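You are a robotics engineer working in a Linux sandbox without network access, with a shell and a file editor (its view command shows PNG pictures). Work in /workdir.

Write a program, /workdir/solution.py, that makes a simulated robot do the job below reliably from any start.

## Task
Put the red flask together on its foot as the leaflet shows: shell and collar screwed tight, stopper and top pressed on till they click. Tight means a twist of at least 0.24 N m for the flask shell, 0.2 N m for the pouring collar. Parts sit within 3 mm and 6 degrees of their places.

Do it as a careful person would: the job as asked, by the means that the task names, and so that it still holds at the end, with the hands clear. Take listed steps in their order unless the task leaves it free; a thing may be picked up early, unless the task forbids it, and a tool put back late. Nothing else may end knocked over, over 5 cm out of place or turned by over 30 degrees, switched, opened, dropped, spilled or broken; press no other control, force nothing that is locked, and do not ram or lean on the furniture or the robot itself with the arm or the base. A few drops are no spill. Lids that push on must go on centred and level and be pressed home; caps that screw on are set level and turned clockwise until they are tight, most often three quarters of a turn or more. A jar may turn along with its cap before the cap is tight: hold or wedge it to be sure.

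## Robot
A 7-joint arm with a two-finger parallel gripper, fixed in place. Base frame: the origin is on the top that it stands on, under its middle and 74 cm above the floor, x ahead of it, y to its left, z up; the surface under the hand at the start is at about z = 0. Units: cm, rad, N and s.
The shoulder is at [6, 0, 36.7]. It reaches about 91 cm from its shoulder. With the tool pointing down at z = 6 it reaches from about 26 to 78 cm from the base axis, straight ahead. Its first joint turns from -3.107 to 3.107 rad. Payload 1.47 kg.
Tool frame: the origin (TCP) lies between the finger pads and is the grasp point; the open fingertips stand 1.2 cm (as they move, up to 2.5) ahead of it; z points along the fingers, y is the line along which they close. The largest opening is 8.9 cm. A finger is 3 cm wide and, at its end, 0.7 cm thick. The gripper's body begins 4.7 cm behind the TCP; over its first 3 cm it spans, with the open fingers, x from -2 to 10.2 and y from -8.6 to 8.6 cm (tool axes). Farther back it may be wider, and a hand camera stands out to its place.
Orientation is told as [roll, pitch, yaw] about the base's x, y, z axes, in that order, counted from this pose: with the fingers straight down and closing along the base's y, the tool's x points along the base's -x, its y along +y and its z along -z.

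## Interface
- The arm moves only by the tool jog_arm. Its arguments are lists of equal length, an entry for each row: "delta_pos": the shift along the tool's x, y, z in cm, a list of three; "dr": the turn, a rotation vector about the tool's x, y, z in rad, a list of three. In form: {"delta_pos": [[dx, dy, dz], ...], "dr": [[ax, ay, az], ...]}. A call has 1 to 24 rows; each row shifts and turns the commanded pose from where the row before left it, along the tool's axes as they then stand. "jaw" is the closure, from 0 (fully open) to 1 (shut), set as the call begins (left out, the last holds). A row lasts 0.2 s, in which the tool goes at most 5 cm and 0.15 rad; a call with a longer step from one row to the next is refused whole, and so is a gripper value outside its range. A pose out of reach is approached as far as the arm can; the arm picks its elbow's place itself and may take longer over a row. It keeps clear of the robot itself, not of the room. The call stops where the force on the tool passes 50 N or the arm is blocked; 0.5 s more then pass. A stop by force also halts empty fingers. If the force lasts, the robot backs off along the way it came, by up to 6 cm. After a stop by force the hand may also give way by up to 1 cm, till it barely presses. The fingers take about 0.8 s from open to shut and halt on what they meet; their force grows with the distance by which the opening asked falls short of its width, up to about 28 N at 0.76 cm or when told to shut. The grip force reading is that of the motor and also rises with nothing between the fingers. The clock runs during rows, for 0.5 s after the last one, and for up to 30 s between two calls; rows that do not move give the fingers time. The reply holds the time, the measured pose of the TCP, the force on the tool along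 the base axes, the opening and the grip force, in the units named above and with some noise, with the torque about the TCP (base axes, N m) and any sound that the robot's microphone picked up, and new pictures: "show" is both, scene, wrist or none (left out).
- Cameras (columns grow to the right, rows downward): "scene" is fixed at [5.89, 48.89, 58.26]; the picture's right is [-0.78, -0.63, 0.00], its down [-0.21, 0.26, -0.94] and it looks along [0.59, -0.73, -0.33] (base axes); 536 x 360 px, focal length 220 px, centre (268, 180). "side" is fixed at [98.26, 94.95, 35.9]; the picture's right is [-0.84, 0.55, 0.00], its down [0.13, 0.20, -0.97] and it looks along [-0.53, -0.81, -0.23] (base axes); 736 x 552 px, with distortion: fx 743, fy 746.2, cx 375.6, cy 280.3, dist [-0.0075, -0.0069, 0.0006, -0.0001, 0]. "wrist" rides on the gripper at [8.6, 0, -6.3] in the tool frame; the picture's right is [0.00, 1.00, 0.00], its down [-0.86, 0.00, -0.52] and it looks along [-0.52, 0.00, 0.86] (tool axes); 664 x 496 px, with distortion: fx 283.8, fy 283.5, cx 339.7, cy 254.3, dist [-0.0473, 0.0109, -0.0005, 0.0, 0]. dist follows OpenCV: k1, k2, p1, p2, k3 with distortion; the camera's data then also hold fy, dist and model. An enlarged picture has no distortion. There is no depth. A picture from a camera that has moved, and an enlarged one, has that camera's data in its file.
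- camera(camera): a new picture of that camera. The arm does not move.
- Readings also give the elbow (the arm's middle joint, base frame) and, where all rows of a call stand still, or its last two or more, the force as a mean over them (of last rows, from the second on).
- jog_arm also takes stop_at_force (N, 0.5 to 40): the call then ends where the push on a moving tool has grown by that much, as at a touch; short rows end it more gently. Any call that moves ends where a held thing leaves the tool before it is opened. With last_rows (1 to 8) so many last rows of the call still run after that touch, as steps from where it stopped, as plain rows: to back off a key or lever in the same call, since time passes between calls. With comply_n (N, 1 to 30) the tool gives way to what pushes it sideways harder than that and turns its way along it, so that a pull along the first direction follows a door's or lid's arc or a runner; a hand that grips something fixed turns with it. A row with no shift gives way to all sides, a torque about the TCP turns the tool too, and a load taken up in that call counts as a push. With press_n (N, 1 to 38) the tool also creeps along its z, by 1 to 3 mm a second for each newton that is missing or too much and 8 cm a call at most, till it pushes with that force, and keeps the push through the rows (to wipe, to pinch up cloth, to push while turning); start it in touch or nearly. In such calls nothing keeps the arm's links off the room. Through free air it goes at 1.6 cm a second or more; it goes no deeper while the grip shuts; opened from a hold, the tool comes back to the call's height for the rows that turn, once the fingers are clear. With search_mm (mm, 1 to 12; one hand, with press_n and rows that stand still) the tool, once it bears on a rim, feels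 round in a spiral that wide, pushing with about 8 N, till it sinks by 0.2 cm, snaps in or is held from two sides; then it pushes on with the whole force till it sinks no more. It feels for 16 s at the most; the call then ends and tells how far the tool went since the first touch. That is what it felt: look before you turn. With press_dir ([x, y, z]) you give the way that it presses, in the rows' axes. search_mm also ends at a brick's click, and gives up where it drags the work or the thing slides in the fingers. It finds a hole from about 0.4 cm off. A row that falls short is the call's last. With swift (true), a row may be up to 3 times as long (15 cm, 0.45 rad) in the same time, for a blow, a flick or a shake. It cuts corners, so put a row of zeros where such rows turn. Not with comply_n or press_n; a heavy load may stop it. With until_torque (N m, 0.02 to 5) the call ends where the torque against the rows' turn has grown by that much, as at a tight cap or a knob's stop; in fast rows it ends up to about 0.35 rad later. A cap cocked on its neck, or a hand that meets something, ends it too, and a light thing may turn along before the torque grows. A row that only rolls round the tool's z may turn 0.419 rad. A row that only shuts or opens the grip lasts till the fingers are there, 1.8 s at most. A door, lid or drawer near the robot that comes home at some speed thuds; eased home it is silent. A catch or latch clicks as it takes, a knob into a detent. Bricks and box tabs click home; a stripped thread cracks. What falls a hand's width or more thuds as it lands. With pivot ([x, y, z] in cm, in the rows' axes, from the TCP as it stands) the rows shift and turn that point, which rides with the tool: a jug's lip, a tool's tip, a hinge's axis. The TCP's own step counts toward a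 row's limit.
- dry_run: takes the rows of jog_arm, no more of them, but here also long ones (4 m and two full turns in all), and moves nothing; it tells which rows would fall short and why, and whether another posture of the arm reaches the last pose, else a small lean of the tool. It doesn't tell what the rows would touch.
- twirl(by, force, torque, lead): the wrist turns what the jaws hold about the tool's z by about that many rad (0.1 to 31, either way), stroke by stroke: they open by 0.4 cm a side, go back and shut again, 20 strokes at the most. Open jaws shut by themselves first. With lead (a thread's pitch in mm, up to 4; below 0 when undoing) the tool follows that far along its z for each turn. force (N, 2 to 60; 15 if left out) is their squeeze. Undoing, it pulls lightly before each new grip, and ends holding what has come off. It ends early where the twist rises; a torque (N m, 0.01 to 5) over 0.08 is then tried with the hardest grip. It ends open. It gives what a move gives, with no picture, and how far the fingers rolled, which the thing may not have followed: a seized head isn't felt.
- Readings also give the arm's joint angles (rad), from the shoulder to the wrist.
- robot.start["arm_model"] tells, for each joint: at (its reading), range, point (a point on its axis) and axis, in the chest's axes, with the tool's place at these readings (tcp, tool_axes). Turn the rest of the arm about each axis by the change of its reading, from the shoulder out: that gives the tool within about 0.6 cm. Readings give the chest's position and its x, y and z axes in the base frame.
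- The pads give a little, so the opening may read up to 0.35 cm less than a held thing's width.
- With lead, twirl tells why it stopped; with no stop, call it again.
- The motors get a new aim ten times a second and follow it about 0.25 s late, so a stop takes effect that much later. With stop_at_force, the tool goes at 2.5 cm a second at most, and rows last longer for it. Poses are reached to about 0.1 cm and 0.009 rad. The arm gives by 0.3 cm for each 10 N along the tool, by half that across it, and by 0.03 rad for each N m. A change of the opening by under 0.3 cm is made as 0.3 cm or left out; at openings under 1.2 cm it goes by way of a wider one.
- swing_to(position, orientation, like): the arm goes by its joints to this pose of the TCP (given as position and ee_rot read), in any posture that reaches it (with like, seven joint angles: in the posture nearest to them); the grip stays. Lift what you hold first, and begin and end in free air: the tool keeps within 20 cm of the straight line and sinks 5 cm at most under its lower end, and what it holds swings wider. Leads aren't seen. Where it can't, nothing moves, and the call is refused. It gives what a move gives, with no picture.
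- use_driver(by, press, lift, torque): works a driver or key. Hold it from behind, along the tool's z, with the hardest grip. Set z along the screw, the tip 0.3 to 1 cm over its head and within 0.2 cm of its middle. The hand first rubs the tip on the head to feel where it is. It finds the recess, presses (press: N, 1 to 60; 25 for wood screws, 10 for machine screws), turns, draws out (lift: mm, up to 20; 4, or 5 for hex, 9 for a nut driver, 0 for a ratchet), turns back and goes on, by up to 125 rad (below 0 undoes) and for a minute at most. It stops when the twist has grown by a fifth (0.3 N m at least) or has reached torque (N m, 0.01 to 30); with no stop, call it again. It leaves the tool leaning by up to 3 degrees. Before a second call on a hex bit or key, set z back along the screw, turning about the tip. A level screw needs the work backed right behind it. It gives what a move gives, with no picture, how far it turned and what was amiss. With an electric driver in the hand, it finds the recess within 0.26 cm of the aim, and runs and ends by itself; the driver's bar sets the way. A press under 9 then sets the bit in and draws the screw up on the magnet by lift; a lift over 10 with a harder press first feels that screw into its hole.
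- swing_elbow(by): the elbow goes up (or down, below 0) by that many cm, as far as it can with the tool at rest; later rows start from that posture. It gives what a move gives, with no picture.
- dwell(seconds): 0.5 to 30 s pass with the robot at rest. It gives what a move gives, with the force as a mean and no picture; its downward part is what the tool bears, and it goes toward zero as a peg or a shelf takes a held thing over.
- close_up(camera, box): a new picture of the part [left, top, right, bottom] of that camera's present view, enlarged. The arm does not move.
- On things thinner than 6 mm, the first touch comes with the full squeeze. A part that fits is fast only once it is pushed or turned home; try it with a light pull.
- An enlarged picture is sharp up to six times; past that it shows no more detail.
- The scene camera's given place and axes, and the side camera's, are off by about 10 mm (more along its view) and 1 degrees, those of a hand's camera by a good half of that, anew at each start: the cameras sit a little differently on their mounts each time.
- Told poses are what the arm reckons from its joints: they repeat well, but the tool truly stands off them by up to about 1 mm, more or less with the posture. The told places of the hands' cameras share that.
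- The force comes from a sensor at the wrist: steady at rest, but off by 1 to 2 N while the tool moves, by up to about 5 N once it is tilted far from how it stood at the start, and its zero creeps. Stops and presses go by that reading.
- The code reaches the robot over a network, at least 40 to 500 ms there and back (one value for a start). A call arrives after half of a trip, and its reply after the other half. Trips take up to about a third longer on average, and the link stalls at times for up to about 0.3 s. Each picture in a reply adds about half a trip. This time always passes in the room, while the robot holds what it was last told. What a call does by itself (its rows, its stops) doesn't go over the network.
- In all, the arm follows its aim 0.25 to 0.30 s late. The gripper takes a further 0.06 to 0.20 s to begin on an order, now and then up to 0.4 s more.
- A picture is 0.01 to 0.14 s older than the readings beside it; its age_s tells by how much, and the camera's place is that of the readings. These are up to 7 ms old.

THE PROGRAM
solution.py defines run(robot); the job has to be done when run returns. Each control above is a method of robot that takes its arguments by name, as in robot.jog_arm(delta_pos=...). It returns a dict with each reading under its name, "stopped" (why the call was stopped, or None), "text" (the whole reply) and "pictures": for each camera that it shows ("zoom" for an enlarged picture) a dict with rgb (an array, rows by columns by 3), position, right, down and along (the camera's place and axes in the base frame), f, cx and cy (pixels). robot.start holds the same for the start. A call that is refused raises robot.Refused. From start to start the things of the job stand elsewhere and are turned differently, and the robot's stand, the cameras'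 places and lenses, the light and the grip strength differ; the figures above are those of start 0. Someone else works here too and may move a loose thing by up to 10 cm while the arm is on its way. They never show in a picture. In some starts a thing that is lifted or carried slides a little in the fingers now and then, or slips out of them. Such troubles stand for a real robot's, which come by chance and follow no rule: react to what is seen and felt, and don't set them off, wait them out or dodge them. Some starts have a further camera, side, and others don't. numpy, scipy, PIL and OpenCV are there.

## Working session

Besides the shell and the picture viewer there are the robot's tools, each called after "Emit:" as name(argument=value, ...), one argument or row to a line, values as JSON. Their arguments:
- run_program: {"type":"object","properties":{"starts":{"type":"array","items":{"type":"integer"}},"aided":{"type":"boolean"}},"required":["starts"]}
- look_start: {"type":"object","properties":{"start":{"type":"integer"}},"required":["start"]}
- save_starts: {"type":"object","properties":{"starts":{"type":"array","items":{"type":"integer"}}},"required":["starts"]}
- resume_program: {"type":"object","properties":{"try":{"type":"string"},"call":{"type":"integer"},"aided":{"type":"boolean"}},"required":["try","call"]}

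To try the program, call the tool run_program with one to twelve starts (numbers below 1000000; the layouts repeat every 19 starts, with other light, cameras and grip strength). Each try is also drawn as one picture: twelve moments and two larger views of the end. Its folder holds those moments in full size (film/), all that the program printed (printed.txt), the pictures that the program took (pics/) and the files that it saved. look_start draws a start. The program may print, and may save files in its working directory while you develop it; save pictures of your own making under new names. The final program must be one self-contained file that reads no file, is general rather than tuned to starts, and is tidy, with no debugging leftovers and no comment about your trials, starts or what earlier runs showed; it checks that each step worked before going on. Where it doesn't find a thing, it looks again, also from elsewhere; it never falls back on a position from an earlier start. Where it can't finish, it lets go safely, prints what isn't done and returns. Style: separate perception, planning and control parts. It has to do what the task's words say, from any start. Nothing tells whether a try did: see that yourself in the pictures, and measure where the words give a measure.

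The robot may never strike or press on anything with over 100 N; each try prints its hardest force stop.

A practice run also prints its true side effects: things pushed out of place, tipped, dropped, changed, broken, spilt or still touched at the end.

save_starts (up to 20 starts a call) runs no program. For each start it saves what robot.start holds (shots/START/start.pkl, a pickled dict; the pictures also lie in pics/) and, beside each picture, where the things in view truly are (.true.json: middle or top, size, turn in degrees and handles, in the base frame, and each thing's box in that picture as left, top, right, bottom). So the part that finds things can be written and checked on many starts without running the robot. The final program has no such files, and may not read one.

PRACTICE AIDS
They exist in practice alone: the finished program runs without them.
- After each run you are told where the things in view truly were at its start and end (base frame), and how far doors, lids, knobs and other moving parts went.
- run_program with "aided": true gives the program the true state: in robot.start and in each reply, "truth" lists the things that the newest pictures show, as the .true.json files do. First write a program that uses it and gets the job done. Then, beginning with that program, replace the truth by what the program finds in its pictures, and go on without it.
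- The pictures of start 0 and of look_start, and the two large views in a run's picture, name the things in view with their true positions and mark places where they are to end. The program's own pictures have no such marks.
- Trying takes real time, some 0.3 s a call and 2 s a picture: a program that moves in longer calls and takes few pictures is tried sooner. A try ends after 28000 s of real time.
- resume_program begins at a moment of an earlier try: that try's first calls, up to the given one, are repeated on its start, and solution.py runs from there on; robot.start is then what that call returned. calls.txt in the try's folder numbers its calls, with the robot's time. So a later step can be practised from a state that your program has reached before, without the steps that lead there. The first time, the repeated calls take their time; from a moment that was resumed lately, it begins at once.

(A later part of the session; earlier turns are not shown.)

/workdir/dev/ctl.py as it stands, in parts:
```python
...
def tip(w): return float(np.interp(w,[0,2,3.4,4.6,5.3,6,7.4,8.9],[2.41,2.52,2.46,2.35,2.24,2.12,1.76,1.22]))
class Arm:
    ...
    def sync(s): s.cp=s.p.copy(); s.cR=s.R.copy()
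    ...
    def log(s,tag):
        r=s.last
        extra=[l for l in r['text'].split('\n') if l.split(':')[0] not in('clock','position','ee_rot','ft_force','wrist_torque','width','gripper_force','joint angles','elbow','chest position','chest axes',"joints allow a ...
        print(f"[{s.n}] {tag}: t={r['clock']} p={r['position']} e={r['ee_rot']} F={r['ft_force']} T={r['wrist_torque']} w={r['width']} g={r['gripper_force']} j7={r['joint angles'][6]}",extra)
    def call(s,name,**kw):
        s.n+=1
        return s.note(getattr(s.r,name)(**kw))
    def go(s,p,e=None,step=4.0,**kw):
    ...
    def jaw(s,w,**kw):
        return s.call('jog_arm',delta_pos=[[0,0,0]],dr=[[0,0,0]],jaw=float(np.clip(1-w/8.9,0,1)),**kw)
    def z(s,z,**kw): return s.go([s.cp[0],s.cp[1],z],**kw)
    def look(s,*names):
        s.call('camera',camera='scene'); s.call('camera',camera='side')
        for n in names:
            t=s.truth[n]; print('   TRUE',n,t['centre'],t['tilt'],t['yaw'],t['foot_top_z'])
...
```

View /workdir/pics/t1.png

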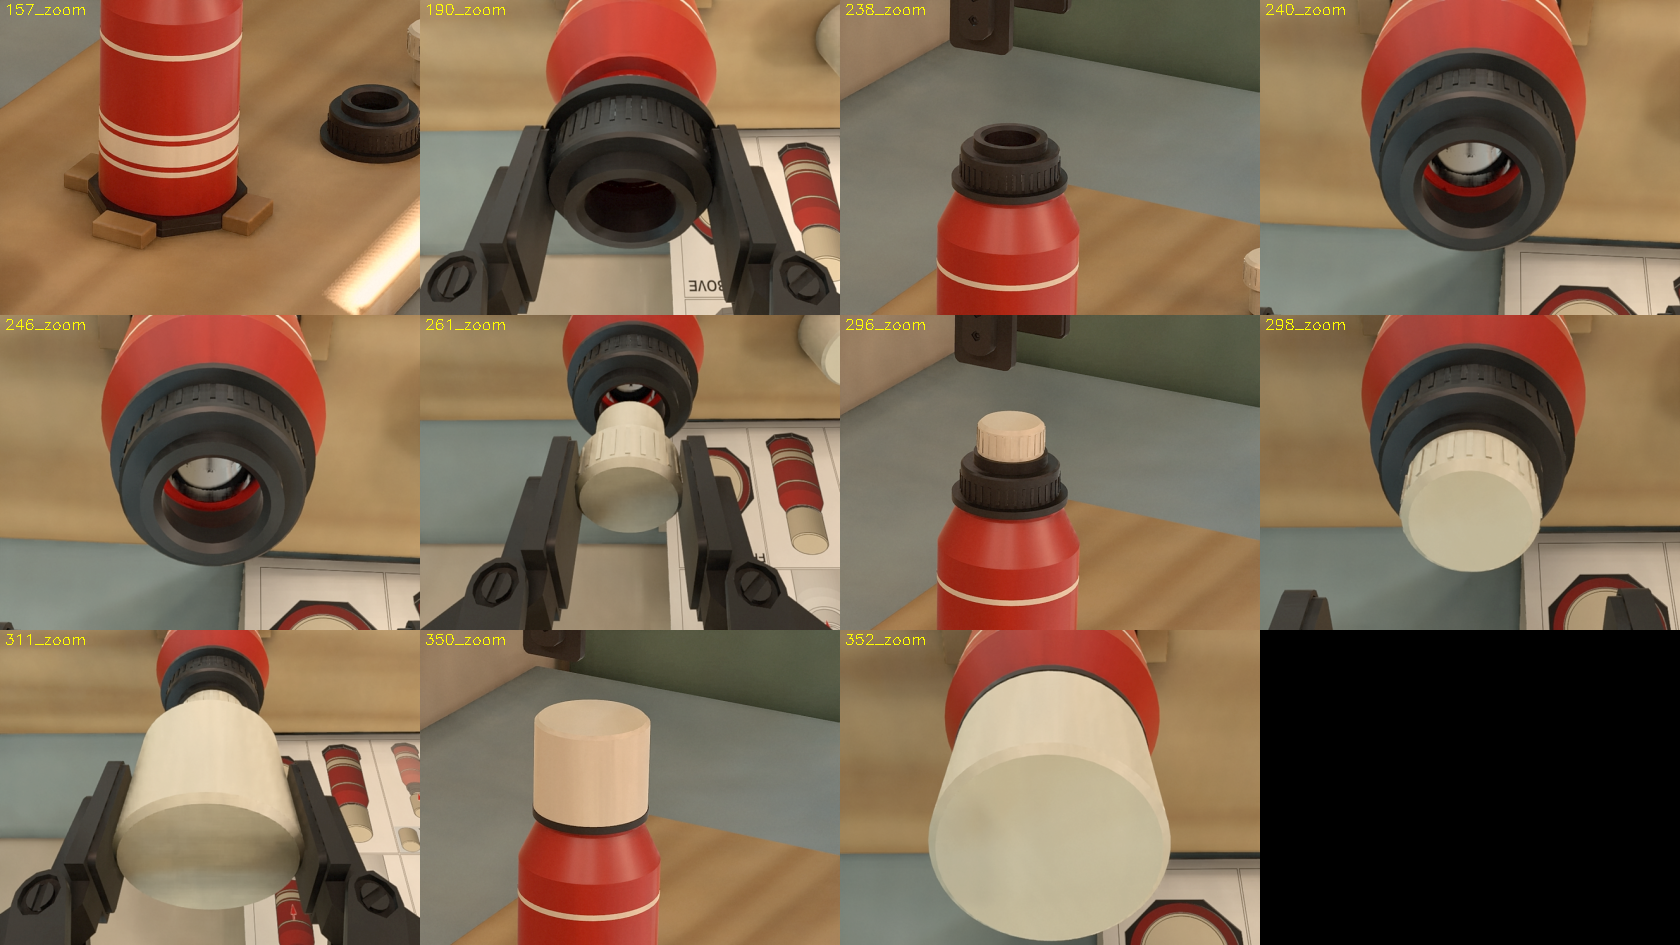

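```bash
cd /workdir && cat dev/ctl.py > solution.py; cat >> solution.py <<'EOF'
E=[0,0,-0.785]
def mf(a): return np.array(a.call('dwell',seconds=0.5)['mean force'])
def tr(a,n):
    a.call('camera',camera='wrist'); return a.truth[n]
def inhand(a,n,tag):
    t=tr(a,n); print('   HAND',n,tag,np.round(np.array(t['centre'])-a.p,2),'tilt',t['tilt'],'w',a.last['width'],a.last['gripper_force'])
    return t
class Lost(Exception): pass
def chk(a,r,n):
    if r['stopped'] and 'left' in r['stopped'] or 'heard' in r['text']:
        a.log('EVENT'); a.sync(); a.call('dwell',seconds=1); a.look(n); raise Lost
def pick(a,n,w,dz,ws,H,F):
    for k in range(4):
        try:
            P=np.array(a.truth[n]['centre']); top=a.truth[n]['foot_top_z'][1]
            a.z(max(H,24)); a.go([P[0],P[1],max(H,24)],E); a.jaw(min(8.9,w+1.5))
            for h in (top+8,top+3.5):
                a.z(h); t=tr(a,n); Q=np.array(t['centre'])
                if np.linalg.norm(Q-P)>0.15:
                    print('   MOVED',n,'seen at h',h-top,P,Q,t['tilt'],a.last['clock']); P=Q; a.z(24); a.go([P[0],P[1],24]); a.z(h)
            if t['tilt']>10: print('TIPPED',n,t); raise SystemExit
            a.z(top-dz+tip(w),step=0.5,stop_at_force=4); t=tr(a,n)
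            if np.linalg.norm(np.array(t['centre'])-P)>0.15: print('   MOVED LATE',n,P,t); continue
            if n=='neck seal':
                f0=mf(a)
                for j in range(6):
                    a.jaw(4.41)
                    if 4.36<a.last['width']<4.46: break
                    a.jaw(5.0)
                for j in range(6):
                    fy=(mf(a)-f0)@a.R[:,1]; print('   fy %.2f'%fy,a.last['width'],a.last['gripper_force'])
                    if abs(fy)<0.15: break
                    a.go(a.cp+a.R[:,1]*np.sign(fy)*0.05)
            else: a.jaw(ws)
            inhand(a,n,'gripped')
            chk(a,a.z(a.cp[2]+0.7,step=0.15),n); t=inhand(a,n,'lifted')
            if t['centre'][2]<P[2]+0.4:
                print('   NOT LIFTED',n); a.z(a.cp[2]-0.7); a.jaw(w+1); continue
            chk(a,a.z(H,step=2),n); inhand(a,n,'up')
            chk(a,a.go([F[0],F[1],H],step=2),n); t=inhand(a,n,'over')
            d=np.array(t['centre'])-a.p
            if np.linalg.norm(d)>10: print('   LOST silently',n,t); raise Lost
            if np.linalg.norm(d[:2])>0.16: a.go([F[0]-d[0],F[1]-d[1],H])
            return
        except Lost:
            a.jaw(min(8.9,w+1.5))
    raise SystemExit
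def roll(a,ang,step=0.4,**kw):
    n=int(np.ceil(abs(ang)/step)); r=a.call('jog_arm',delta_pos=[[0,0,0]]*n,dr=[[0,0,ang/n]]*n,**kw); a.sync(); return r
def press(a,F,fmax,zmin):
    f0=np.array(a.last['ft_force']); out=[]
    for k in range(25):
        a.go([a.cp[0]+(F[0]-a.p[0])*0.8,a.cp[1]+(F[1]-a.p[1])*0.8,a.cp[2]-0.25],step=0.2)
        f=np.array(a.last['ft_force'])-f0; out.append((a.p[2],*np.round(f,1).tolist()))
        if 'heard' in a.last['text']: out.append(a.last.get('heard')); break
        if f[2]>fmax or a.p[2]<zmin: break
    print('   PRESS',[(float(o[0]),o[3]) if len(o)==4 and not isinstance(o,(str,list)) else o for o in out],'lat',np.round(f[:2],1))
def run(robot):
  try:
    a=Arm(robot)
    a.go([45,12,32],E,show='wrist'); a.look()
    F=np.array(a.truth['flask foot']['centre'])
    pick(a,'rubber cushion',4.6,0.6,4.3,10,F)
    a.z(6,step=0.3,stop_at_force=3); a.log('cushion down'); a.jaw(5.3); a.z(10)
    pick(a,'glass liner',5.6,5.9,5.0,17,F)
    a.z(12,step=0.3,stop_at_force=4); a.log('liner down'); a.jaw(7); a.z(24)
    pick(a,'neck seal',4.5,1.25,4.41,22,F)
    a.z(18.2,step=0.2,stop_at_force=2); a.log('seal down'); a.jaw(5.2); a.z(21); a.jaw(3.75)
    a.z(18,step=0.3,stop_at_force=2); press(a,F,30,18.55); a.z(24); a.look('neck seal')
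    pick(a,'flask shell',4.6,1.6,0,34,F)
    a.z(17,step=0.5,stop_at_force=4); a.log('shell down')
    roll(a,-2.6-a.last['joint angles'][6]); r=roll(a,5.2,0.3,press_n=4,until_torque=0.15); a.log('turn')
    for k in range(2):
        a.call('twirl',by=20,force=25,torque=0.35,lead=3); a.log('twirl'); a.sync()
        if 'twist' in a.last['text']: break
    a.z(26); roll(a,-2.1-a.last['joint angles'][6])
    pick(a,'pouring collar',5.3,1.7,0,24,F)
    a.z(18,step=0.3,stop_at_force=4); a.log('collar down')
    roll(a,-2.6-a.last['joint angles'][6]); r=roll(a,5.2,0.3,press_n=4,until_torque=0.15); a.log('turn')
    for k in range(2):
        a.call('twirl',by=22,force=25,torque=0.3,lead=3); a.log('twirl'); a.sync()
        if 'twist' in a.last['text']: break
    a.z(26); roll(a,-2.1-a.last['joint angles'][6])
    pick(a,'flask stopper',3.4,1.5,0,26,F)
    a.z(20,step=0.3,stop_at_force=3); a.log('stopper down'); a.jaw(4.5); a.z(24.5); a.jaw(1); a.z(22,step=0.3,stop_at_force=2); press(a,F,40,20); a.z(27)
    pick(a,'flask top',5.9,3,0,28,F)
    a.z(19,step=0.3,stop_at_force=3); a.log('top down'); a.jaw(7); a.z(25.5); a.jaw(2); a.z(22,step=0.3,stop_at_force=2); press(a,F,40,20); a.z(28); a.look('flask top','flask shell')
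  except SystemExit: print('GAVE UP')
EOF
cp solution.py dev/aided1.py
```

```text
(no output)
```

Emit:
run_program(
  starts=[0,1,2,4,5,6],
  aided=true,
)

```text
start 0: the program ran to its end; ended at 75 s after 63 calls; force stops 0; side effects: none; picture: runs/014_start0/film.png
truly, at the start (base frame, cm): rubber cushion middle [54.0, 32.3, 3.3], turned -135.0 degrees; glass liner middle [44.4, 5.8, 9.3], turned -135.0 degrees; neck seal middle [60.7, 38.3, 3.7], turned -135.0 degrees; flask shell middle [36.6, -2.0, 9.8], turned -135.0 degrees; pouring collar middle [35.6, 14.6, 3.7], turned -135.0 degrees; flask stopper middle [29.2, 8.3, 4.2], turned -135.0 degrees; flask top middle [63.9, 28.1, 4.8], turned -135.0 degrees; flask foot middle [49.0, 18.9, 3.5], turned -135.0 degrees; flask board middle [49.0, 18.9, 1.8], turned -135.0 degrees
truly, at the end (base frame, cm): rubber cushion middle [54.0, 32.3, 3.3], turned -135.0 degrees; glass liner middle [44.4, 5.8, 9.3], turned -135.0 degrees; neck seal middle [60.7, 38.3, 3.7], turned -135.0 degrees; flask shell middle [36.6, -2.0, 9.8], turned -135.0 degrees; pouring collar middle [35.6, 14.6, 3.7], turned -135.0 degrees; flask stopper middle [29.2, 8.3, 4.2], turned -135.0 degrees; flask top middle [63.9, 28.1, 4.8], turned -135.0 degrees; flask foot middle [49.0, 18.9, 3.5], turned -135.0 degrees; flask board middle [49.0, 18.9, 1.8], turned -135.0 degrees; flask leaflet middle [82.5, 15.0, 13.3], turned -136.0 degrees
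   HAND rubber cushion gripped [  9.29  22.43 -24.34] tilt 0 w 4.29 0.3
   HAND rubber cushion lifted [  9.31  22.39 -24.96] tilt 0 w 4.29 0.0
   NOT LIFTED rubber cushion
   HAND rubber cushion gripped [  9.27  22.43 -24.25] tilt 0 w 4.29 0.0
   HAND rubber cushion lifted [  9.29  22.42 -25.  ] tilt 0 w 4.29 0.0
   NOT LIFTED rubber cushion
   HAND rubber cushion gripped [  9.33  22.42 -24.3 ] tilt 0 w 4.29 0.0
   HAND rubber cushion lifted [  9.26  22.4  -25.  ] tilt 0 w 4.29 0.1
   NOT LIFTED rubber cushion
   HAND rubber cushion gripped [  9.3   22.43 -24.24] tilt 0 w 4.29 0.1
   HAND rubber cushion lifted [  9.32  22.44 -24.99] tilt 0 w 4.29 0.0
   NOT LIFTED rubber cushion
GAVE UP

start 1: the program ran to its end; ended at 172 s after 119 calls; force stops 0; side effects: fk seal is still touched; picture: runs/014_start1/film.png
truly, at the start (base frame, cm): rubber cushion middle [54.0, 32.3, 3.3], turned -135.0 degrees; glass liner middle [44.4, 5.8, 9.3], turned -135.0 degrees; neck seal middle [60.7, 38.3, 3.7], turned -135.0 degrees; flask shell middle [36.6, -2.0, 9.8], turned -135.0 degrees; pouring collar middle [35.6, 14.6, 3.7], turned -135.0 degrees; flask stopper middle [29.2, 8.3, 4.2], turned -135.0 degrees; flask top middle [63.9, 28.1, 4.8], turned -135.0 degrees; flask foot middle [49.0, 18.9, 3.5], turned -135.0 degrees; flask board middle [49.0, 18.9, 1.8], turned -135.0 degrees
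truly, at the end (base frame, cm): rubber cushion middle [49.0, 18.9, 3.8], turned -135.0 degrees; glass liner middle [49.0, 18.8, 10.2], turned -135.0 degrees; neck seal middle [60.7, 38.5, 4.0], turned -136.0 degrees; flask shell middle [36.6, -2.0, 9.8], turned -135.0 degrees; pouring collar middle [35.6, 14.6, 3.7], turned -135.0 degrees; flask stopper middle [29.2, 8.3, 4.2], turned -135.0 degrees; flask top middle [63.9, 28.1, 4.8], turned -135.0 degrees; flask foot middle [49.1, 18.9, 3.5], turned -135.0 degrees; flask board middle [49.0, 18.9, 1.8], turned -135.0 degrees; flask leaflet middle [86.4, 20.1, 13.3], turned -136.0 degrees
   HAND rubber cushion gripped [ 0.    0.03 -2.63] tilt 0 w 4.37 1.2
   HAND rubber cushion lifted [-0.04  0.02 -2.61] tilt 0 w 4.37 1.3
   HAND rubber cushion up [-0.05  0.   -2.66] tilt 0 w 4.37 1.8
   HAND rubber cushion over [-0.05  0.   -2.61] tilt 0 w 4.37 1.2
[21] cushion down: t=30.1 p=[49.01, 18.93, 6.99] e=[0.002, 0.0, -0.784] F=[0.6, -0.1, 0.6] T=[-0.01, 0.04, 0.0] w=4.37 g=1.4 j7=-2.531 ["stopped in row 12: the force on the tool changed by as much as was asked; the commanded pose now lies on the row's line, as far along as the tool got"]
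   HAND glass liner gripped [ 0.02 -0.07 -3.08] tilt 1 w 5.47 16.0
   HAND glass liner lifted [ 0.   -0.05 -3.14] tilt 1 w 5.47 16.1
   HAND glass liner up [-0.01  0.02 -3.12] tilt 1 w 5.47 16.4
   HAND glass liner over [-0.05 -0.08 -3.09] tilt 1 w 5.47 16.0
[41] liner down: t=62.0 p=[48.93, 18.85, 13.35] e=[0.004, -0.002, -0.783] F=[0.4, 0.2, 1.1] T=[-0.07, 0.01, 0.01] w=5.47 g=16.8 j7=-1.475 ["stopped in row 14: the force on the tool changed by as much as was asked; the commanded pose now lies on the row's line, as far along as the tool got"]
   fy -0.25 4.44 0.1
   fy 2.32 4.49 1.8
   fy 2.30 4.49 1.6
   fy 0.14 4.44 0.9
   HAND neck seal gripped [ 0.59  1.19 -2.64] tilt 0 w 4.44 0.9
   HAND neck seal lifted [ 0.59  1.28 -3.03] tilt 0 w 4.44 0.0
   NOT LIFTED neck seal
   MOVED LATE neck seal [60.6 38.3  3.7] {'name': 'neck seal', 'centre': [60.6, 38.4, 4.0], 'size': [4.5, 4.5, 0.6], 'yaw': -136.0, 'tilt': 10, 'foot_top_z': [3.3, 4.7]}
   MOVED neck seal seen at h 7.999999999999999 [60.6 38.4  4. ] [60.6 38.3  3.7] 0 120.4
   fy 1.18 4.44 1.3
   fy 1.14 4.44 0.8
   fy 1.08 4.44 1.0
   fy -0.45 4.39 0.4
   fy -0.50 4.39 0.8
   fy 0.70 4.44 0.8
   HAND neck seal gripped [ 0.63  1.23 -2.63] tilt 0 w 4.39 0.3
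   HAND neck seal lifted [ 0.69  1.34 -3.09] tilt 0 w 4.39 0.1
   NOT LIFTED neck seal
   MOVED LATE neck seal [60.6 38.5  3.8] {'name': 'neck seal', 'centre': [60.7, 38.5, 4.0], 'size': [4.5, 4.5, 0.6], 'yaw': -136.0, 'tilt': 12, 'foot_top_z': [3.2, 4.8]}
GAVE UP

start 2: the program ran to its end; ended at 102 s after 106 calls; force stops 0; side effects: fk seal is still touched; picture: runs/014_start2/film.png
truly, at the start (base frame, cm): rubber cushion middle [54.0, 32.3, 3.3], turned -135.0 degrees; glass liner middle [44.4, 5.8, 9.3], turned -135.0 degrees; neck seal middle [60.7, 38.3, 3.7], turned -135.0 degrees; flask shell middle [36.6, -2.0, 9.8], turned -135.0 degrees; pouring collar middle [35.6, 14.6, 3.7], turned -135.0 degrees; flask stopper middle [29.2, 8.3, 4.2], turned -135.0 degrees; flask top middle [63.9, 28.1, 4.8], turned -135.0 degrees; flask foot middle [49.0, 18.9, 3.5], turned -135.0 degrees; flask board middle [49.0, 18.9, 1.8], turned -135.0 degrees
truly, at the end (base frame, cm): rubber cushion middle [49.0, 18.8, 3.8], turned -134.0 degrees; glass liner middle [49.0, 18.9, 10.2], turned -135.0 degrees; neck seal middle [60.7, 38.4, 4.1], turned -137.0 degrees; flask shell middle [36.6, -2.0, 9.8], turned -135.0 degrees; pouring collar middle [35.6, 14.6, 3.7], turned -135.0 degrees; flask stopper middle [29.2, 8.3, 4.2], turned -135.0 degrees; flask top middle [63.9, 28.1, 4.8], turned -135.0 degrees; flask foot middle [49.1, 18.9, 3.5], turned -135.0 degrees; flask board middle [49.0, 18.9, 1.8], turned -135.0 degrees; flask leaflet middle [88.5, 21.4, 13.3], turned -137.0 degrees
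   HAND rubber cushion gripped [-0.04  0.02 -2.62] tilt 0 w 4.36 1.7
   HAND rubber cushion lifted [-0.05  0.   -2.65] tilt 0 w 4.36 1.4
   HAND rubber cushion up [ 0.    0.06 -2.6 ] tilt 0 w 4.36 1.3
   HAND rubber cushion over [-0.08 -0.01 -2.64] tilt 0 w 4.36 1.5
[21] cushion down: t=20.2 p=[48.95, 18.86, 7.0] e=[-0.004, 0.0, -0.785] F=[0.0, -0.2, 0.7] T=[0.02, 0.03, 0.0] w=4.36 g=1.7 j7=-2.531 ["stopped in row 13: the force on the tool changed by as much as was asked; the commanded pose now lies on the row's line, as far along as the tool got"]
   HAND glass liner gripped [-0.04 -0.08 -3.07] tilt 1 w 5.47 16.8
   HAND glass liner lifted [-0.07 -0.06 -3.11] tilt 1 w 5.47 17.1
   HAND glass liner up [-0.08 -0.04 -3.19] tilt 1 w 5.47 16.5
   HAND glass liner over [-0.05 -0.02 -3.08] tilt 1 w 5.47 16.2
[41] liner down: t=42.4 p=[48.96, 18.93, 13.36] e=[-0.002, 0.0, -0.784] F=[-0.3, -0.5, 1.1] T=[-0.06, 0.0, 0.0] w=5.47 g=16.4 j7=-1.48 ["stopped in row 15: the force on the tool changed by as much as was asked; the commanded pose now lies on the row's line, as far along as the tool got"]
   fy -0.45 4.45 0.0
   fy 2.44 4.52 2.4
   fy -0.60 4.48 0.0
   fy -0.61 4.48 0.6
   fy 1.37 4.48 1.4
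   fy 1.36 4.48 0.7
   HAND neck seal gripped [ 0.73  1.26 -2.57] tilt 0 w 4.45 0.9
   HAND neck seal lifted [ 0.86  1.31 -2.95] tilt 0 w 4.45 0.0
   NOT LIFTED neck seal
   MOVED LATE neck seal [60.6 38.3  3.7] {'name': 'neck seal', 'centre': [60.7, 38.3, 3.9], 'size': [4.5, 4.5, 0.6], 'yaw': -137.0, 'tilt': 5, 'foot_top_z': [3.3, 4.4]}
   MOVED neck seal seen at h 8.0 [60.7 38.3  3.9] [60.6 38.3  3.7] 0 85.5
   MOVED LATE neck seal [60.6 38.3  3.7] {'name': 'neck seal', 'centre': [60.7, 38.3, 3.9], 'size': [4.5, 4.5, 0.6], 'yaw': -137.0, 'tilt': 7, 'foot_top_z': [3.3, 4.5]}
   MOVED neck seal seen at h 8.0 [60.7 38.3  3.9] [60.6 38.3  3.7] 0 96.3
   MOVED LATE neck seal [60.6 38.3  3.7] {'name': 'neck seal', 'centre': [60.7, 38.4, 4.1], 'size': [4.5, 4.5, 0.6], 'yaw': -137.0, 'tilt': 15, 'foot_top_z': [3.2, 5.0]}
GAVE UP

start 4: the program ran to its end; ended at 59 s after 63 calls; force stops 0; side effects: none; picture: runs/014_start4/film.png
truly, at the start (base frame, cm): rubber cushion middle [57.5, 21.7, 3.3], turned -135.0 degrees; glass liner middle [47.9, -4.8, 9.3], turned -135.0 degrees; neck seal middle [64.2, 27.7, 3.7], turned -135.0 degrees; flask shell middle [40.2, -12.6, 9.8], turned -135.0 degrees; pouring collar middle [39.1, 4.0, 3.7], turned -135.0 degrees; flask stopper middle [32.7, -2.3, 4.2], turned -135.0 degrees; flask top middle [67.4, 17.5, 4.8], turned -135.0 degrees; flask foot middle [52.5, 8.3, 3.5], turned -135.0 degrees; flask board middle [52.5, 8.3, 1.8], turned -135.0 degrees
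truly, at the end (base frame, cm): rubber cushion middle [57.5, 21.7, 3.3], turned -135.0 degrees; glass liner middle [47.9, -4.8, 9.3], turned -135.0 degrees; neck seal middle [64.2, 27.7, 3.7], turned -135.0 degrees; flask shell middle [40.2, -12.6, 9.8], turned -135.0 degrees; pouring collar middle [39.1, 4.0, 3.7], turned -135.0 degrees; flask stopper middle [32.7, -2.3, 4.2], turned -135.0 degrees; flask top middle [67.4, 17.5, 4.8], turned -135.0 degrees; flask foot middle [52.5, 8.3, 3.5], turned -135.0 degrees; flask board middle [52.5, 8.3, 1.8], turned -135.0 degrees
   HAND rubber cushion gripped [ 12.72  11.77 -24.39] tilt 0 w 4.29 0.0
   HAND rubber cushion lifted [ 12.74  11.75 -25.04] tilt 0 w 4.29 0.0
   NOT LIFTED rubber cushion
   HAND rubber cushion gripped [ 12.76  11.74 -24.36] tilt 0 w 4.29 0.0
   HAND rubber cushion lifted [ 12.74  11.77 -25.06] tilt 0 w 4.29 0.2
   NOT LIFTED rubber cushion
   HAND rubber cushion gripped [ 12.83  11.76 -24.37] tilt 0 w 4.29 0.1
   HAND rubber cushion lifted [ 12.67  11.75 -25.11] tilt 0 w 4.29 0.1
   NOT LIFTED rubber cushion
   HAND rubber cushion gripped [ 12.72  11.75 -24.35] tilt 0 w 4.29 0.1
   HAND rubber cushion lifted [ 12.7   11.75 -25.05] tilt 0 w 4.29 0.0
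   NOT LIFTED rubber cushion
GAVE UP

start 5: the program ran to its end; ended at 359 s after 186 calls; force stops 0; side effects: none; picture: runs/014_start5/film.png
truly, at the start (base frame, cm): rubber cushion middle [54.0, 25.2, 3.3], turned -135.0 degrees; glass liner middle [44.4, -1.3, 9.3], turned -135.0 degrees; neck seal middle [60.7, 31.3, 3.7], turned -135.0 degrees; flask shell middle [36.6, -9.1, 9.8], turned -135.0 degrees; pouring collar middle [35.6, 7.6, 3.7], turned -135.0 degrees; flask stopper middle [29.2, 1.2, 4.2], turned -135.0 degrees; flask top middle [63.9, 21.0, 4.8], turned -135.0 degrees
truly, at the end (base frame, cm): flask shell middle [49.0, 11.8, 10.8], turned -134.0 degrees; pouring collar middle [49.0, 11.8, 17.9], turned 142.0 degrees; flask top middle [49.0, 11.8, 19.5], turned -135.0 degrees; flask foot middle [49.0, 11.8, 3.5], turned -134.0 degrees; flask board middle [49.0, 11.8, 1.8], turned -135.0 degrees; flask leaflet middle [84.9, 11.0, 13.3], turned -133.0 degrees
3.683', 'strokes: 7', 'stopped: the twist at the wrist rose to the torque asked for']
   HAND pouring collar gripped [ 0.03  0.06 -1.76] tilt 0 w 5.08 27.7
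   HAND pouring collar lifted [ 0.07  0.07 -1.78] tilt 0 w 5.08 27.6
   HAND pouring collar up [ 0.11  0.04 -1.81] tilt 0 w 5.08 27.8
   HAND pouring collar over [ 0.05  0.   -1.85] tilt 0 w 5.08 28.2
[123] collar down: t=212.7 p=[49.08, 11.85, 21.2] e=[0.003, 0.002, -0.784] F=[-0.9, -0.4, 0.3] T=[-0.02, -0.06, 0.0] w=5.08 g=27.8 j7=-2.086 ["stopped in row 11: the force on the tool changed by as much as was asked; the commanded pose now lies on the row's line, as far along as the tool got"]
[125] turn: t=218.3 p=[48.99, 11.81, 20.48] e=[0.002, -0.002, 0.813] F=[-1.5, -1.0, 2.2] T=[-0.03, 0.09, 0.03] w=5.08 g=27.6 j7=2.58 []
[126] twirl: t=288.0 p=[48.94, 11.82, 19.82] e=[0.002, 0.014, 1.836] F=[-0.4, 0.2, -0.5] T=[-0.03, -0.06, 0.0] w=6.37 g=0.0 j7=1.599 ['mean force: [-0.38, 0.18, -0.49]', 'fingers rolled: 15.027', 'strokes: 7', 'stopped: the twist at the wrist rose to the torque asked for']
   HAND flask stopper gripped [ 0.08 -0.1  -2.84] tilt 0 w 3.39 28.0
   HAND flask stopper lifted [ 0.1  -0.09 -2.77] tilt 0 w 3.39 28.3
   HAND flask stopper up [ 0.11 -0.09 -2.88] tilt 0 w 3.39 27.6
   HAND flask stopper over [ 0.13  0.01 -2.85] tilt 0 w 3.39 28.2
[146] stopper down: t=312.0 p=[49.0, 11.87, 23.49] e=[-0.002, 0.002, -0.789] F=[-1.1, 0.0, 0.0] T=[-0.05, -0.06, 0.01] w=3.39 g=27.9 j7=-2.087 ["stopped in row 10: the force on the tool changed by as much as was asked; the commanded pose now lies on the row's line, as far along as the tool got"]
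   PRESS [(23.5, 2.8), (23.48, 7.6), (23.47, 10.6), (23.45, 13.4), (23.35, 16.9), 'snap'] lat [-1.7  1. ]
   HAND flask top gripped [-0.01  0.08 -1.55] tilt 0 w 5.88 27.3
   HAND flask top lifted [ 0.01  0.11 -1.51] tilt 0 w 5.88 27.7
   HAND flask top up [ 0.09  0.02 -1.52] tilt 0 w 5.88 27.5
   HAND flask top over [ 0.07  0.03 -1.49] tilt 0 w 5.88 27.4
[174] top down: t=347.1 p=[49.0, 11.85, 21.1] e=[-0.005, 0.002, -0.789] F=[-1.2, 0.1, 0.3] T=[-0.08, -0.1, 0.01] w=5.88 g=27.2 j7=-2.086 ["stopped in row 24: the force on the tool changed by as much as was asked; the commanded pose now lies on the row's line, as far along as the tool got"]
   PRESS [(24.48, 3.1), (24.47, 6.2), (24.44, 11.2), (24.42, 13.8), (24.34, 15.4), 'snap'] lat [-1.9 -0.5]
   TRUE flask top [49.0, 11.8, 19.5] 0 -135.0 [17.1, 21.9]
   TRUE flask shell [49.0, 11.8, 10.8] 0 -134.0 [3.4, 18.2]

start 6: the program ran to its end; ended at 403 s after 184 calls; force stops 0; side effects: none; picture: runs/014_start6/film.png
truly, at the start (base frame, cm): rubber cushion middle [50.4, 21.7, 3.3], turned -135.0 degrees; glass liner middle [40.9, -4.8, 9.3], turned -135.0 degrees; neck seal middle [57.1, 27.7, 3.7], turned -135.0 degrees; flask shell middle [33.1, -12.6, 9.8], turned -135.0 degrees; pouring collar middle [32.0, 4.0, 3.7], turned -135.0 degrees; flask stopper middle [25.7, -2.3, 4.2], turned -135.0 degrees; flask top middle [60.3, 17.5, 4.8], turned -135.0 degrees; flask foot middle [45.5, 8.3, 3.5], turned -135.0 degrees; flask board middle [45.5, 8.3, 1.8], turned -135.0 degrees
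truly, at the end (base frame, cm): flask shell middle [45.5, 8.3, 10.8], turned -126.0 degrees; pouring collar middle [45.5, 8.3, 17.9], turned -126.0 degrees; flask top middle [45.5, 8.3, 19.5], turned -135.0 degrees; flask foot middle [45.5, 8.3, 3.5], turned -134.0 degrees; flask board middle [45.5, 8.3, 1.8], turned -135.0 degrees; flask leaflet middle [83.4, 9.6, 13.3], turned -133.0 degrees
ingers rolled: 13.561', 'strokes: 7', 'stopped: the twist at the wrist rose to the torque asked for']
   HAND pouring collar gripped [ 0.    0.01 -1.86] tilt 0 w 5.07 27.9
   HAND pouring collar lifted [ 0.    0.02 -1.84] tilt 0 w 5.07 27.7
   HAND pouring collar up [ 0.05  0.05 -1.86] tilt 0 w 5.07 27.7
   HAND pouring collar over [ 0.01 -0.01 -1.79] tilt 0 w 5.07 27.4
[121] collar down: t=241.2 p=[45.47, 8.29, 20.67] e=[0.0, -0.003, -0.789] F=[-0.6, 0.0, 0.4] T=[-0.02, -0.02, 0.0] w=5.07 g=28.1 j7=-2.124 ["stopped in row 13: the force on the tool changed by as much as was asked; the commanded pose now lies on the row's line, as far along as the tool got"]
[123] turn: t=247.5 p=[45.51, 8.29, 20.47] e=[0.0, 0.0, 0.775] F=[-0.1, -0.3, 2.7] T=[0.03, 0.0, 0.05] w=5.07 g=27.8 j7=2.58 []
[124] twirl: t=316.0 p=[45.44, 8.31, 19.74] e=[0.011, 0.004, -2.73] F=[-0.4, 0.3, -0.3] T=[-0.04, -0.05, 0.02] w=6.4 g=0.1 j7=-0.188 ['mean force: [-0.19, 0.05, -0.3]', 'fingers rolled: 13.579', 'strokes: 7', 'stopped: the twist at the wrist rose to the torque asked for']
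   HAND flask stopper gripped [ 0.   -0.07 -2.92] tilt 0 w 3.39 28.3
   HAND flask stopper lifted [ 0.08 -0.05 -2.91] tilt 0 w 3.39 28.8
   HAND flask stopper up [ 0.03 -0.07 -2.9 ] tilt 0 w 3.39 27.8
   HAND flask stopper over [-0.03 -0.04 -2.97] tilt 0 w 3.39 28.0
[144] stopper down: t=345.7 p=[45.47, 8.3, 22.1] e=[-0.003, -0.002, -0.792] F=[-0.7, 0.0, 0.4] T=[0.03, -0.08, 0.02] w=3.39 g=27.9 j7=-2.096 ["stopped in row 15: the force on the tool changed by as much as was asked; the commanded pose now lies on the row's line, as far along as the tool got"]
   PRESS [(23.48, 3.3), (23.44, 8.7), (23.35, 10.4), 'snap'] lat [-1.4  0.1]
   HAND flask top gripped [-0.05 -0.01 -1.45] tilt 0 w 5.89 28.0
   HAND flask top lifted [-0.01 -0.03 -1.44] tilt 0 w 5.89 27.9
   HAND flask top up [-0.01  0.02 -1.35] tilt 0 w 5.89 27.7
   HAND flask top over [ 0.01  0.   -1.46] tilt 0 w 5.89 28.1
[170] top down: t=385.4 p=[45.44, 8.28, 21.03] e=[-0.007, 0.0, -0.79] F=[-0.3, -0.1, 0.6] T=[0.0, -0.04, 0.01] w=5.89 g=27.8 j7=-2.117 ["stopped in row 24: the force on the tool changed by as much as was asked; the commanded pose now lies on the row's line, as far along as the tool got"]
   PRESS [(24.48, 3.0), (24.46, 8.6), (24.42, 12.0), (24.41, 15.9), (24.39, 19.0), (24.38, 22.3), (24.29, 26.9), 'snap'] lat [-3.1 -1.4]
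   TRUE flask top [45.5, 8.3, 19.5] 0 -135.0 [17.1, 21.9]
   TRUE flask shell [45.5, 8.3, 10.8] 0 -126.0 [3.4, 18.2]
```

```bash
cd /workdir && cat dev/ctl.py > solution.py; cat >> solution.py <<'EOF'
def run(robot):
    a=Arm(robot)
    def show(t): print(t,a.last['clock'],a.last['position'],a.last['ee_rot'],a.last['joint angles'],a.last['elbow'],a.last['stopped'])
    show('start')
    d=a.p[:2]-[6,0]; d/=np.linalg.norm(d)
    a.z(36); show('up')
    for k in range(2):
        a.call('swing_elbow',by=30); show('elbow'); print(a.last['text'].split('\n')[-1])
    a.sync()
    a.go([45,10,36]); show('moved')
    a.call('swing_elbow',by=30); show('elbow')
    r=robot.dry_run(delta_pos=[[-20,10,0],[0,0,28]],dr=[[0,0,0],[0,0,0]]); print(r)
EOF
```

```text
(no output)
```

Emit:
run_program(
  starts=[0,1,16],
)

```text
start 0: the program ran to its end; ended at 8 s after 6 calls; force stops 0; side effects: none; picture: runs/015_start0/film.png
truly, at the start (base frame, cm): rubber cushion middle [54.0, 32.3, 3.3], turned -135.0 degrees; glass liner middle [44.4, 5.8, 9.3], turned -135.0 degrees; neck seal middle [60.7, 38.3, 3.7], turned -135.0 degrees; flask shell middle [36.6, -2.0, 9.8], turned -135.0 degrees; pouring collar middle [35.6, 14.6, 3.7], turned -135.0 degrees; flask stopper middle [29.2, 8.3, 4.2], turned -135.0 degrees; flask top middle [63.9, 28.1, 4.8], turned -135.0 degrees; flask foot middle [49.0, 18.9, 3.5], turned -135.0 degrees; flask board middle [49.0, 18.9, 1.8], turned -135.0 degrees
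truly, at the end (base frame, cm): rubber cushion middle [54.0, 32.3, 3.3], turned -135.0 degrees; glass liner middle [44.4, 5.8, 9.3], turned -135.0 degrees; neck seal middle [60.7, 38.3, 3.7], turned -135.0 degrees; flask shell middle [36.6, -2.0, 9.8], turned -135.0 degrees; pouring collar middle [35.6, 14.6, 3.7], turned -135.0 degrees; flask stopper middle [29.2, 8.3, 4.2], turned -135.0 degrees; flask top middle [63.9, 28.1, 4.8], turned -135.0 degrees; flask foot middle [49.0, 18.9, 3.5], turned -135.0 degrees; flask board middle [49.0, 18.9, 1.8], turned -135.0 degrees
start 0.0 [45.65, -7.76, 29.18] [0.0, 0.0, 0.0] [-1.742, -0.948, 1.251, 2.262, 0.901, 1.395, 2.238] [14.79, 21.61, 55.19] None
up 1.3 [45.61, -7.72, 36.04] [0.0, 0.0, 0.0] [-1.726, -0.902, 1.119, 2.133, 0.785, 1.529, 2.281] [14.01, 20.59, 56.71] None
elbow 3.3 [45.63, -7.71, 35.96] [0.0, 0.002, 0.0] [-0.881, -0.3, 0.621, 2.194, 0.185, 1.201, 2.791] [5.48, 5.5, 65.99] None
chest axes: [[1.0, 0.0, 0.0], [0.0, 1.0, 0.0], [0.0, 0.0, 1.0]]
elbow 4.5 [45.64, -7.7, 36.0] [0.0, 0.0, 0.0] [-0.885, -0.302, 0.623, 2.194, 0.187, 1.201, 2.789] [5.39, 5.5, 65.9] None
chest axes: [[1.0, 0.0, 0.0], [0.0, 1.0, 0.0], [0.0, 0.0, 1.0]]
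moved 6.5 [44.95, 9.99, 36.02] [-0.002, 0.0, -0.002] [-0.852, -0.459, 0.948, 2.185, 0.386, 1.26, 3.063] [2.5, 10.52, 64.32] None
elbow 7.8 [44.97, 9.94, 35.99] [0.0, 0.0, 0.0] [-0.85, -0.457, 0.944, 2.187, 0.386, 1.26, 3.06] [2.5, 10.52, 64.32] None
{'stopped': None, 'text': 'every row is in reach', 'every row is in reach': '', 'pictures': {}}

start 1: the program ran to its end; ended at 9 s after 6 calls; force stops 0; side effects: none; picture: runs/015_start1/film.png
truly, at the start (base frame, cm): rubber cushion middle [54.0, 32.3, 3.3], turned -135.0 degrees; glass liner middle [44.4, 5.8, 9.3], turned -135.0 degrees; neck seal middle [60.7, 38.3, 3.7], turned -135.0 degrees; flask shell middle [36.6, -2.0, 9.8], turned -135.0 degrees; pouring collar middle [35.6, 14.6, 3.7], turned -135.0 degrees; flask stopper middle [29.2, 8.3, 4.2], turned -135.0 degrees; flask top middle [63.9, 28.1, 4.8], turned -135.0 degrees; flask foot middle [49.0, 18.9, 3.5], turned -135.0 degrees; flask board middle [49.0, 18.9, 1.8], turned -135.0 degrees
truly, at the end (base frame, cm): rubber cushion middle [54.0, 32.3, 3.3], turned -135.0 degrees; glass liner middle [44.4, 5.8, 9.3], turned -135.0 degrees; neck seal middle [60.7, 38.3, 3.7], turned -135.0 degrees; flask shell middle [36.6, -2.0, 9.8], turned -135.0 degrees; pouring collar middle [35.6, 14.6, 3.7], turned -135.0 degrees; flask stopper middle [29.2, 8.3, 4.2], turned -135.0 degrees; flask top middle [63.9, 28.1, 4.8], turned -135.0 degrees; flask foot middle [49.0, 18.9, 3.5], turned -135.0 degrees; flask board middle [49.0, 18.9, 1.8], turned -135.0 degrees
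start 0.0 [46.17, 3.08, 26.87] [0.0, 0.0, -0.002] [1.466, -0.583, -1.276, 2.34, -0.637, 1.086, -2.564] [9.4, -15.32, 61.99] None
up 1.4 [46.14, 3.1, 36.01] [0.002, -0.002, -0.002] [1.384, -0.621, -1.066, 2.171, -0.552, 1.34, -2.592] [7.7, -15.61, 62.0] None
elbow 3.8 [46.15, 3.11, 36.0] [0.0, 0.0, 0.0] [0.234, -0.246, -0.143, 2.201, -0.037, 1.185, -3.032] [4.09, -1.19, 66.38] None
chest axes: [[1.0, 0.0, 0.0], [0.0, 1.0, 0.0], [0.0, 0.0, 1.0]]
elbow 5.0 [46.15, 3.11, 36.0] [0.0, 0.0, -0.002] [0.236, -0.248, -0.145, 2.201, -0.038, 1.185, -3.032] [4.09, -1.19, 66.38] None
chest axes: [[1.0, 0.0, 0.0], [0.0, 1.0, 0.0], [0.0, 0.0, 1.0]]
moved 6.4 [44.97, 10.01, 36.0] [-0.002, -0.002, -0.002] [0.304, -0.246, -0.045, 2.203, -0.014, 1.183, -2.876] [4.1, -0.8, 66.4] None
elbow 7.8 [44.99, 9.95, 36.0] [0.0, 0.0, -0.002] [0.302, -0.246, -0.049, 2.203, -0.012, 1.183, -2.88] [4.09, -0.91, 66.4] None
{'stopped': None, 'text': 'every row is in reach', 'every row is in reach': '', 'pictures': {}}

start 16: the program ran to its end; ended at 6 s after 6 calls; force stops 0; side effects: none; picture: runs/015_start16/film.png
truly, at the start (base frame, cm): rubber cushion middle [54.0, 25.2, 3.3], turned -135.0 degrees; glass liner middle [44.4, -1.3, 9.3], turned -135.0 degrees; neck seal middle [60.7, 31.2, 3.7], turned -135.0 degrees; flask shell middle [36.6, -9.1, 9.8], turned -135.0 degrees; pouring collar middle [35.6, 7.6, 3.7], turned -135.0 degrees; flask stopper middle [29.2, 1.2, 4.2], turned -135.0 degrees; flask top middle [63.9, 21.0, 4.8], turned -135.0 degrees; flask foot middle [49.0, 11.8, 3.5], turned -135.0 degrees; flask board middle [49.0, 11.8, 1.8], turned -135.0 degrees
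truly, at the end (base frame, cm): rubber cushion middle [54.0, 25.2, 3.3], turned -135.0 degrees; glass liner middle [44.4, -1.3, 9.3], turned -135.0 degrees; neck seal middle [60.7, 31.2, 3.7], turned -135.0 degrees; flask shell middle [36.6, -9.1, 9.8], turned -135.0 degrees; pouring collar middle [35.6, 7.6, 3.7], turned -135.0 degrees; flask stopper middle [29.2, 1.2, 4.2], turned -135.0 degrees; flask top middle [63.9, 21.0, 4.8], turned -135.0 degrees; flask foot middle [49.0, 11.8, 3.5], turned -135.0 degrees; flask board middle [49.0, 11.8, 1.8], turned -135.0 degrees
start 0.0 [36.59, 9.23, 26.19] [0.002, 0.0, -0.002] [1.173, -0.644, -0.84, 2.628, -0.539, 1.045, -2.405] [3.91, -15.1, 62.2] None
up 1.2 [36.6, 9.25, 36.06] [0.003, -0.001, 0.0] [1.159, -0.731, -0.677, 2.421, -0.442, 1.351, -2.419] [2.42, -16.52, 61.22] None
elbow 2.5 [36.58, 9.25, 36.0] [0.002, 0.0, 0.0] [0.764, -0.59, -0.387, 2.438, -0.22, 1.265, -2.635] [-1.49, -9.91, 63.8] None
chest axes: [[1.0, 0.0, 0.0], [0.0, 1.0, 0.0], [0.0, 0.0, 1.0]]
elbow 3.6 [36.59, 9.24, 36.02] [0.002, 0.0, -0.002] [0.52, -0.552, -0.188, 2.442, -0.103, 1.244, -2.749] [-2.99, -6.31, 64.4] None
chest axes: [[1.0, 0.0, 0.0], [0.0, 1.0, 0.0], [0.0, 0.0, 1.0]]
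moved 4.8 [45.05, 10.0, 35.9] [0.002, 0.002, 0.0] [0.534, -0.251, -0.26, 2.201, -0.066, 1.185, -2.833] [4.69, -2.39, 66.31] None
elbow 5.7 [45.04, 10.03, 35.93] [0.002, -0.001, -0.002] [0.534, -0.253, -0.258, 2.203, -0.068, 1.183, -2.831] [4.6, -2.4, 66.29] None
{'stopped': None, 'text': 'every row is in reach', 'every row is in reach': '', 'pictures': {}}
```

```bash
cd /workdir && python3 - <<'EOF'
s=open('dev/aided1.py').read()
s=s.replace("""    a.go([45,12,32],E,show='wrist'); a.look()
""","""    a.z(36); a.go([46,5,36]); roll(a,-1.8-a.last['joint angles'][6])
    a.call('swing_to',position=[46,5,36],orientation=E,like=[0.12,-0.2,0,2.2,0,1.2,-2.2]); a.sync(); print(a.last['joint angles'],a.last['clock'],a.last['position'])
    a.go([45,12,32],E,show='wrist'); a.look()
""")
s=s.replace("a.log('cushion down');","").replace("a.log('liner down');","").replace("a.log('turn')","0")
s=s.replace("print('   HAND',n,tag,np.round(np.array(t['centre'])-a.p,2),'tilt',t['tilt'],'w',a.last['width'],a.last['gripper_force'])",
"""d=np.array(t['centre'])-a.p
    if tag=='gripped': a.d0=d
    if np.linalg.norm(d-a.d0)>0.17 or t['tilt']>1 or np.linalg.norm(d[:2])>0.2: print('   HAND',n,tag,np.round(a.R.T@d,2),'moved',np.round(a.R.T@(d-a.d0),2),'tilt',t['tilt'],'w',a.last['width'],a.last['gripper_force'],a.last['clock'])""")
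open('dev/aided1.py','w').write(s); open('solution.py','w').write(s)
EOF
```

```text
(no output)
```

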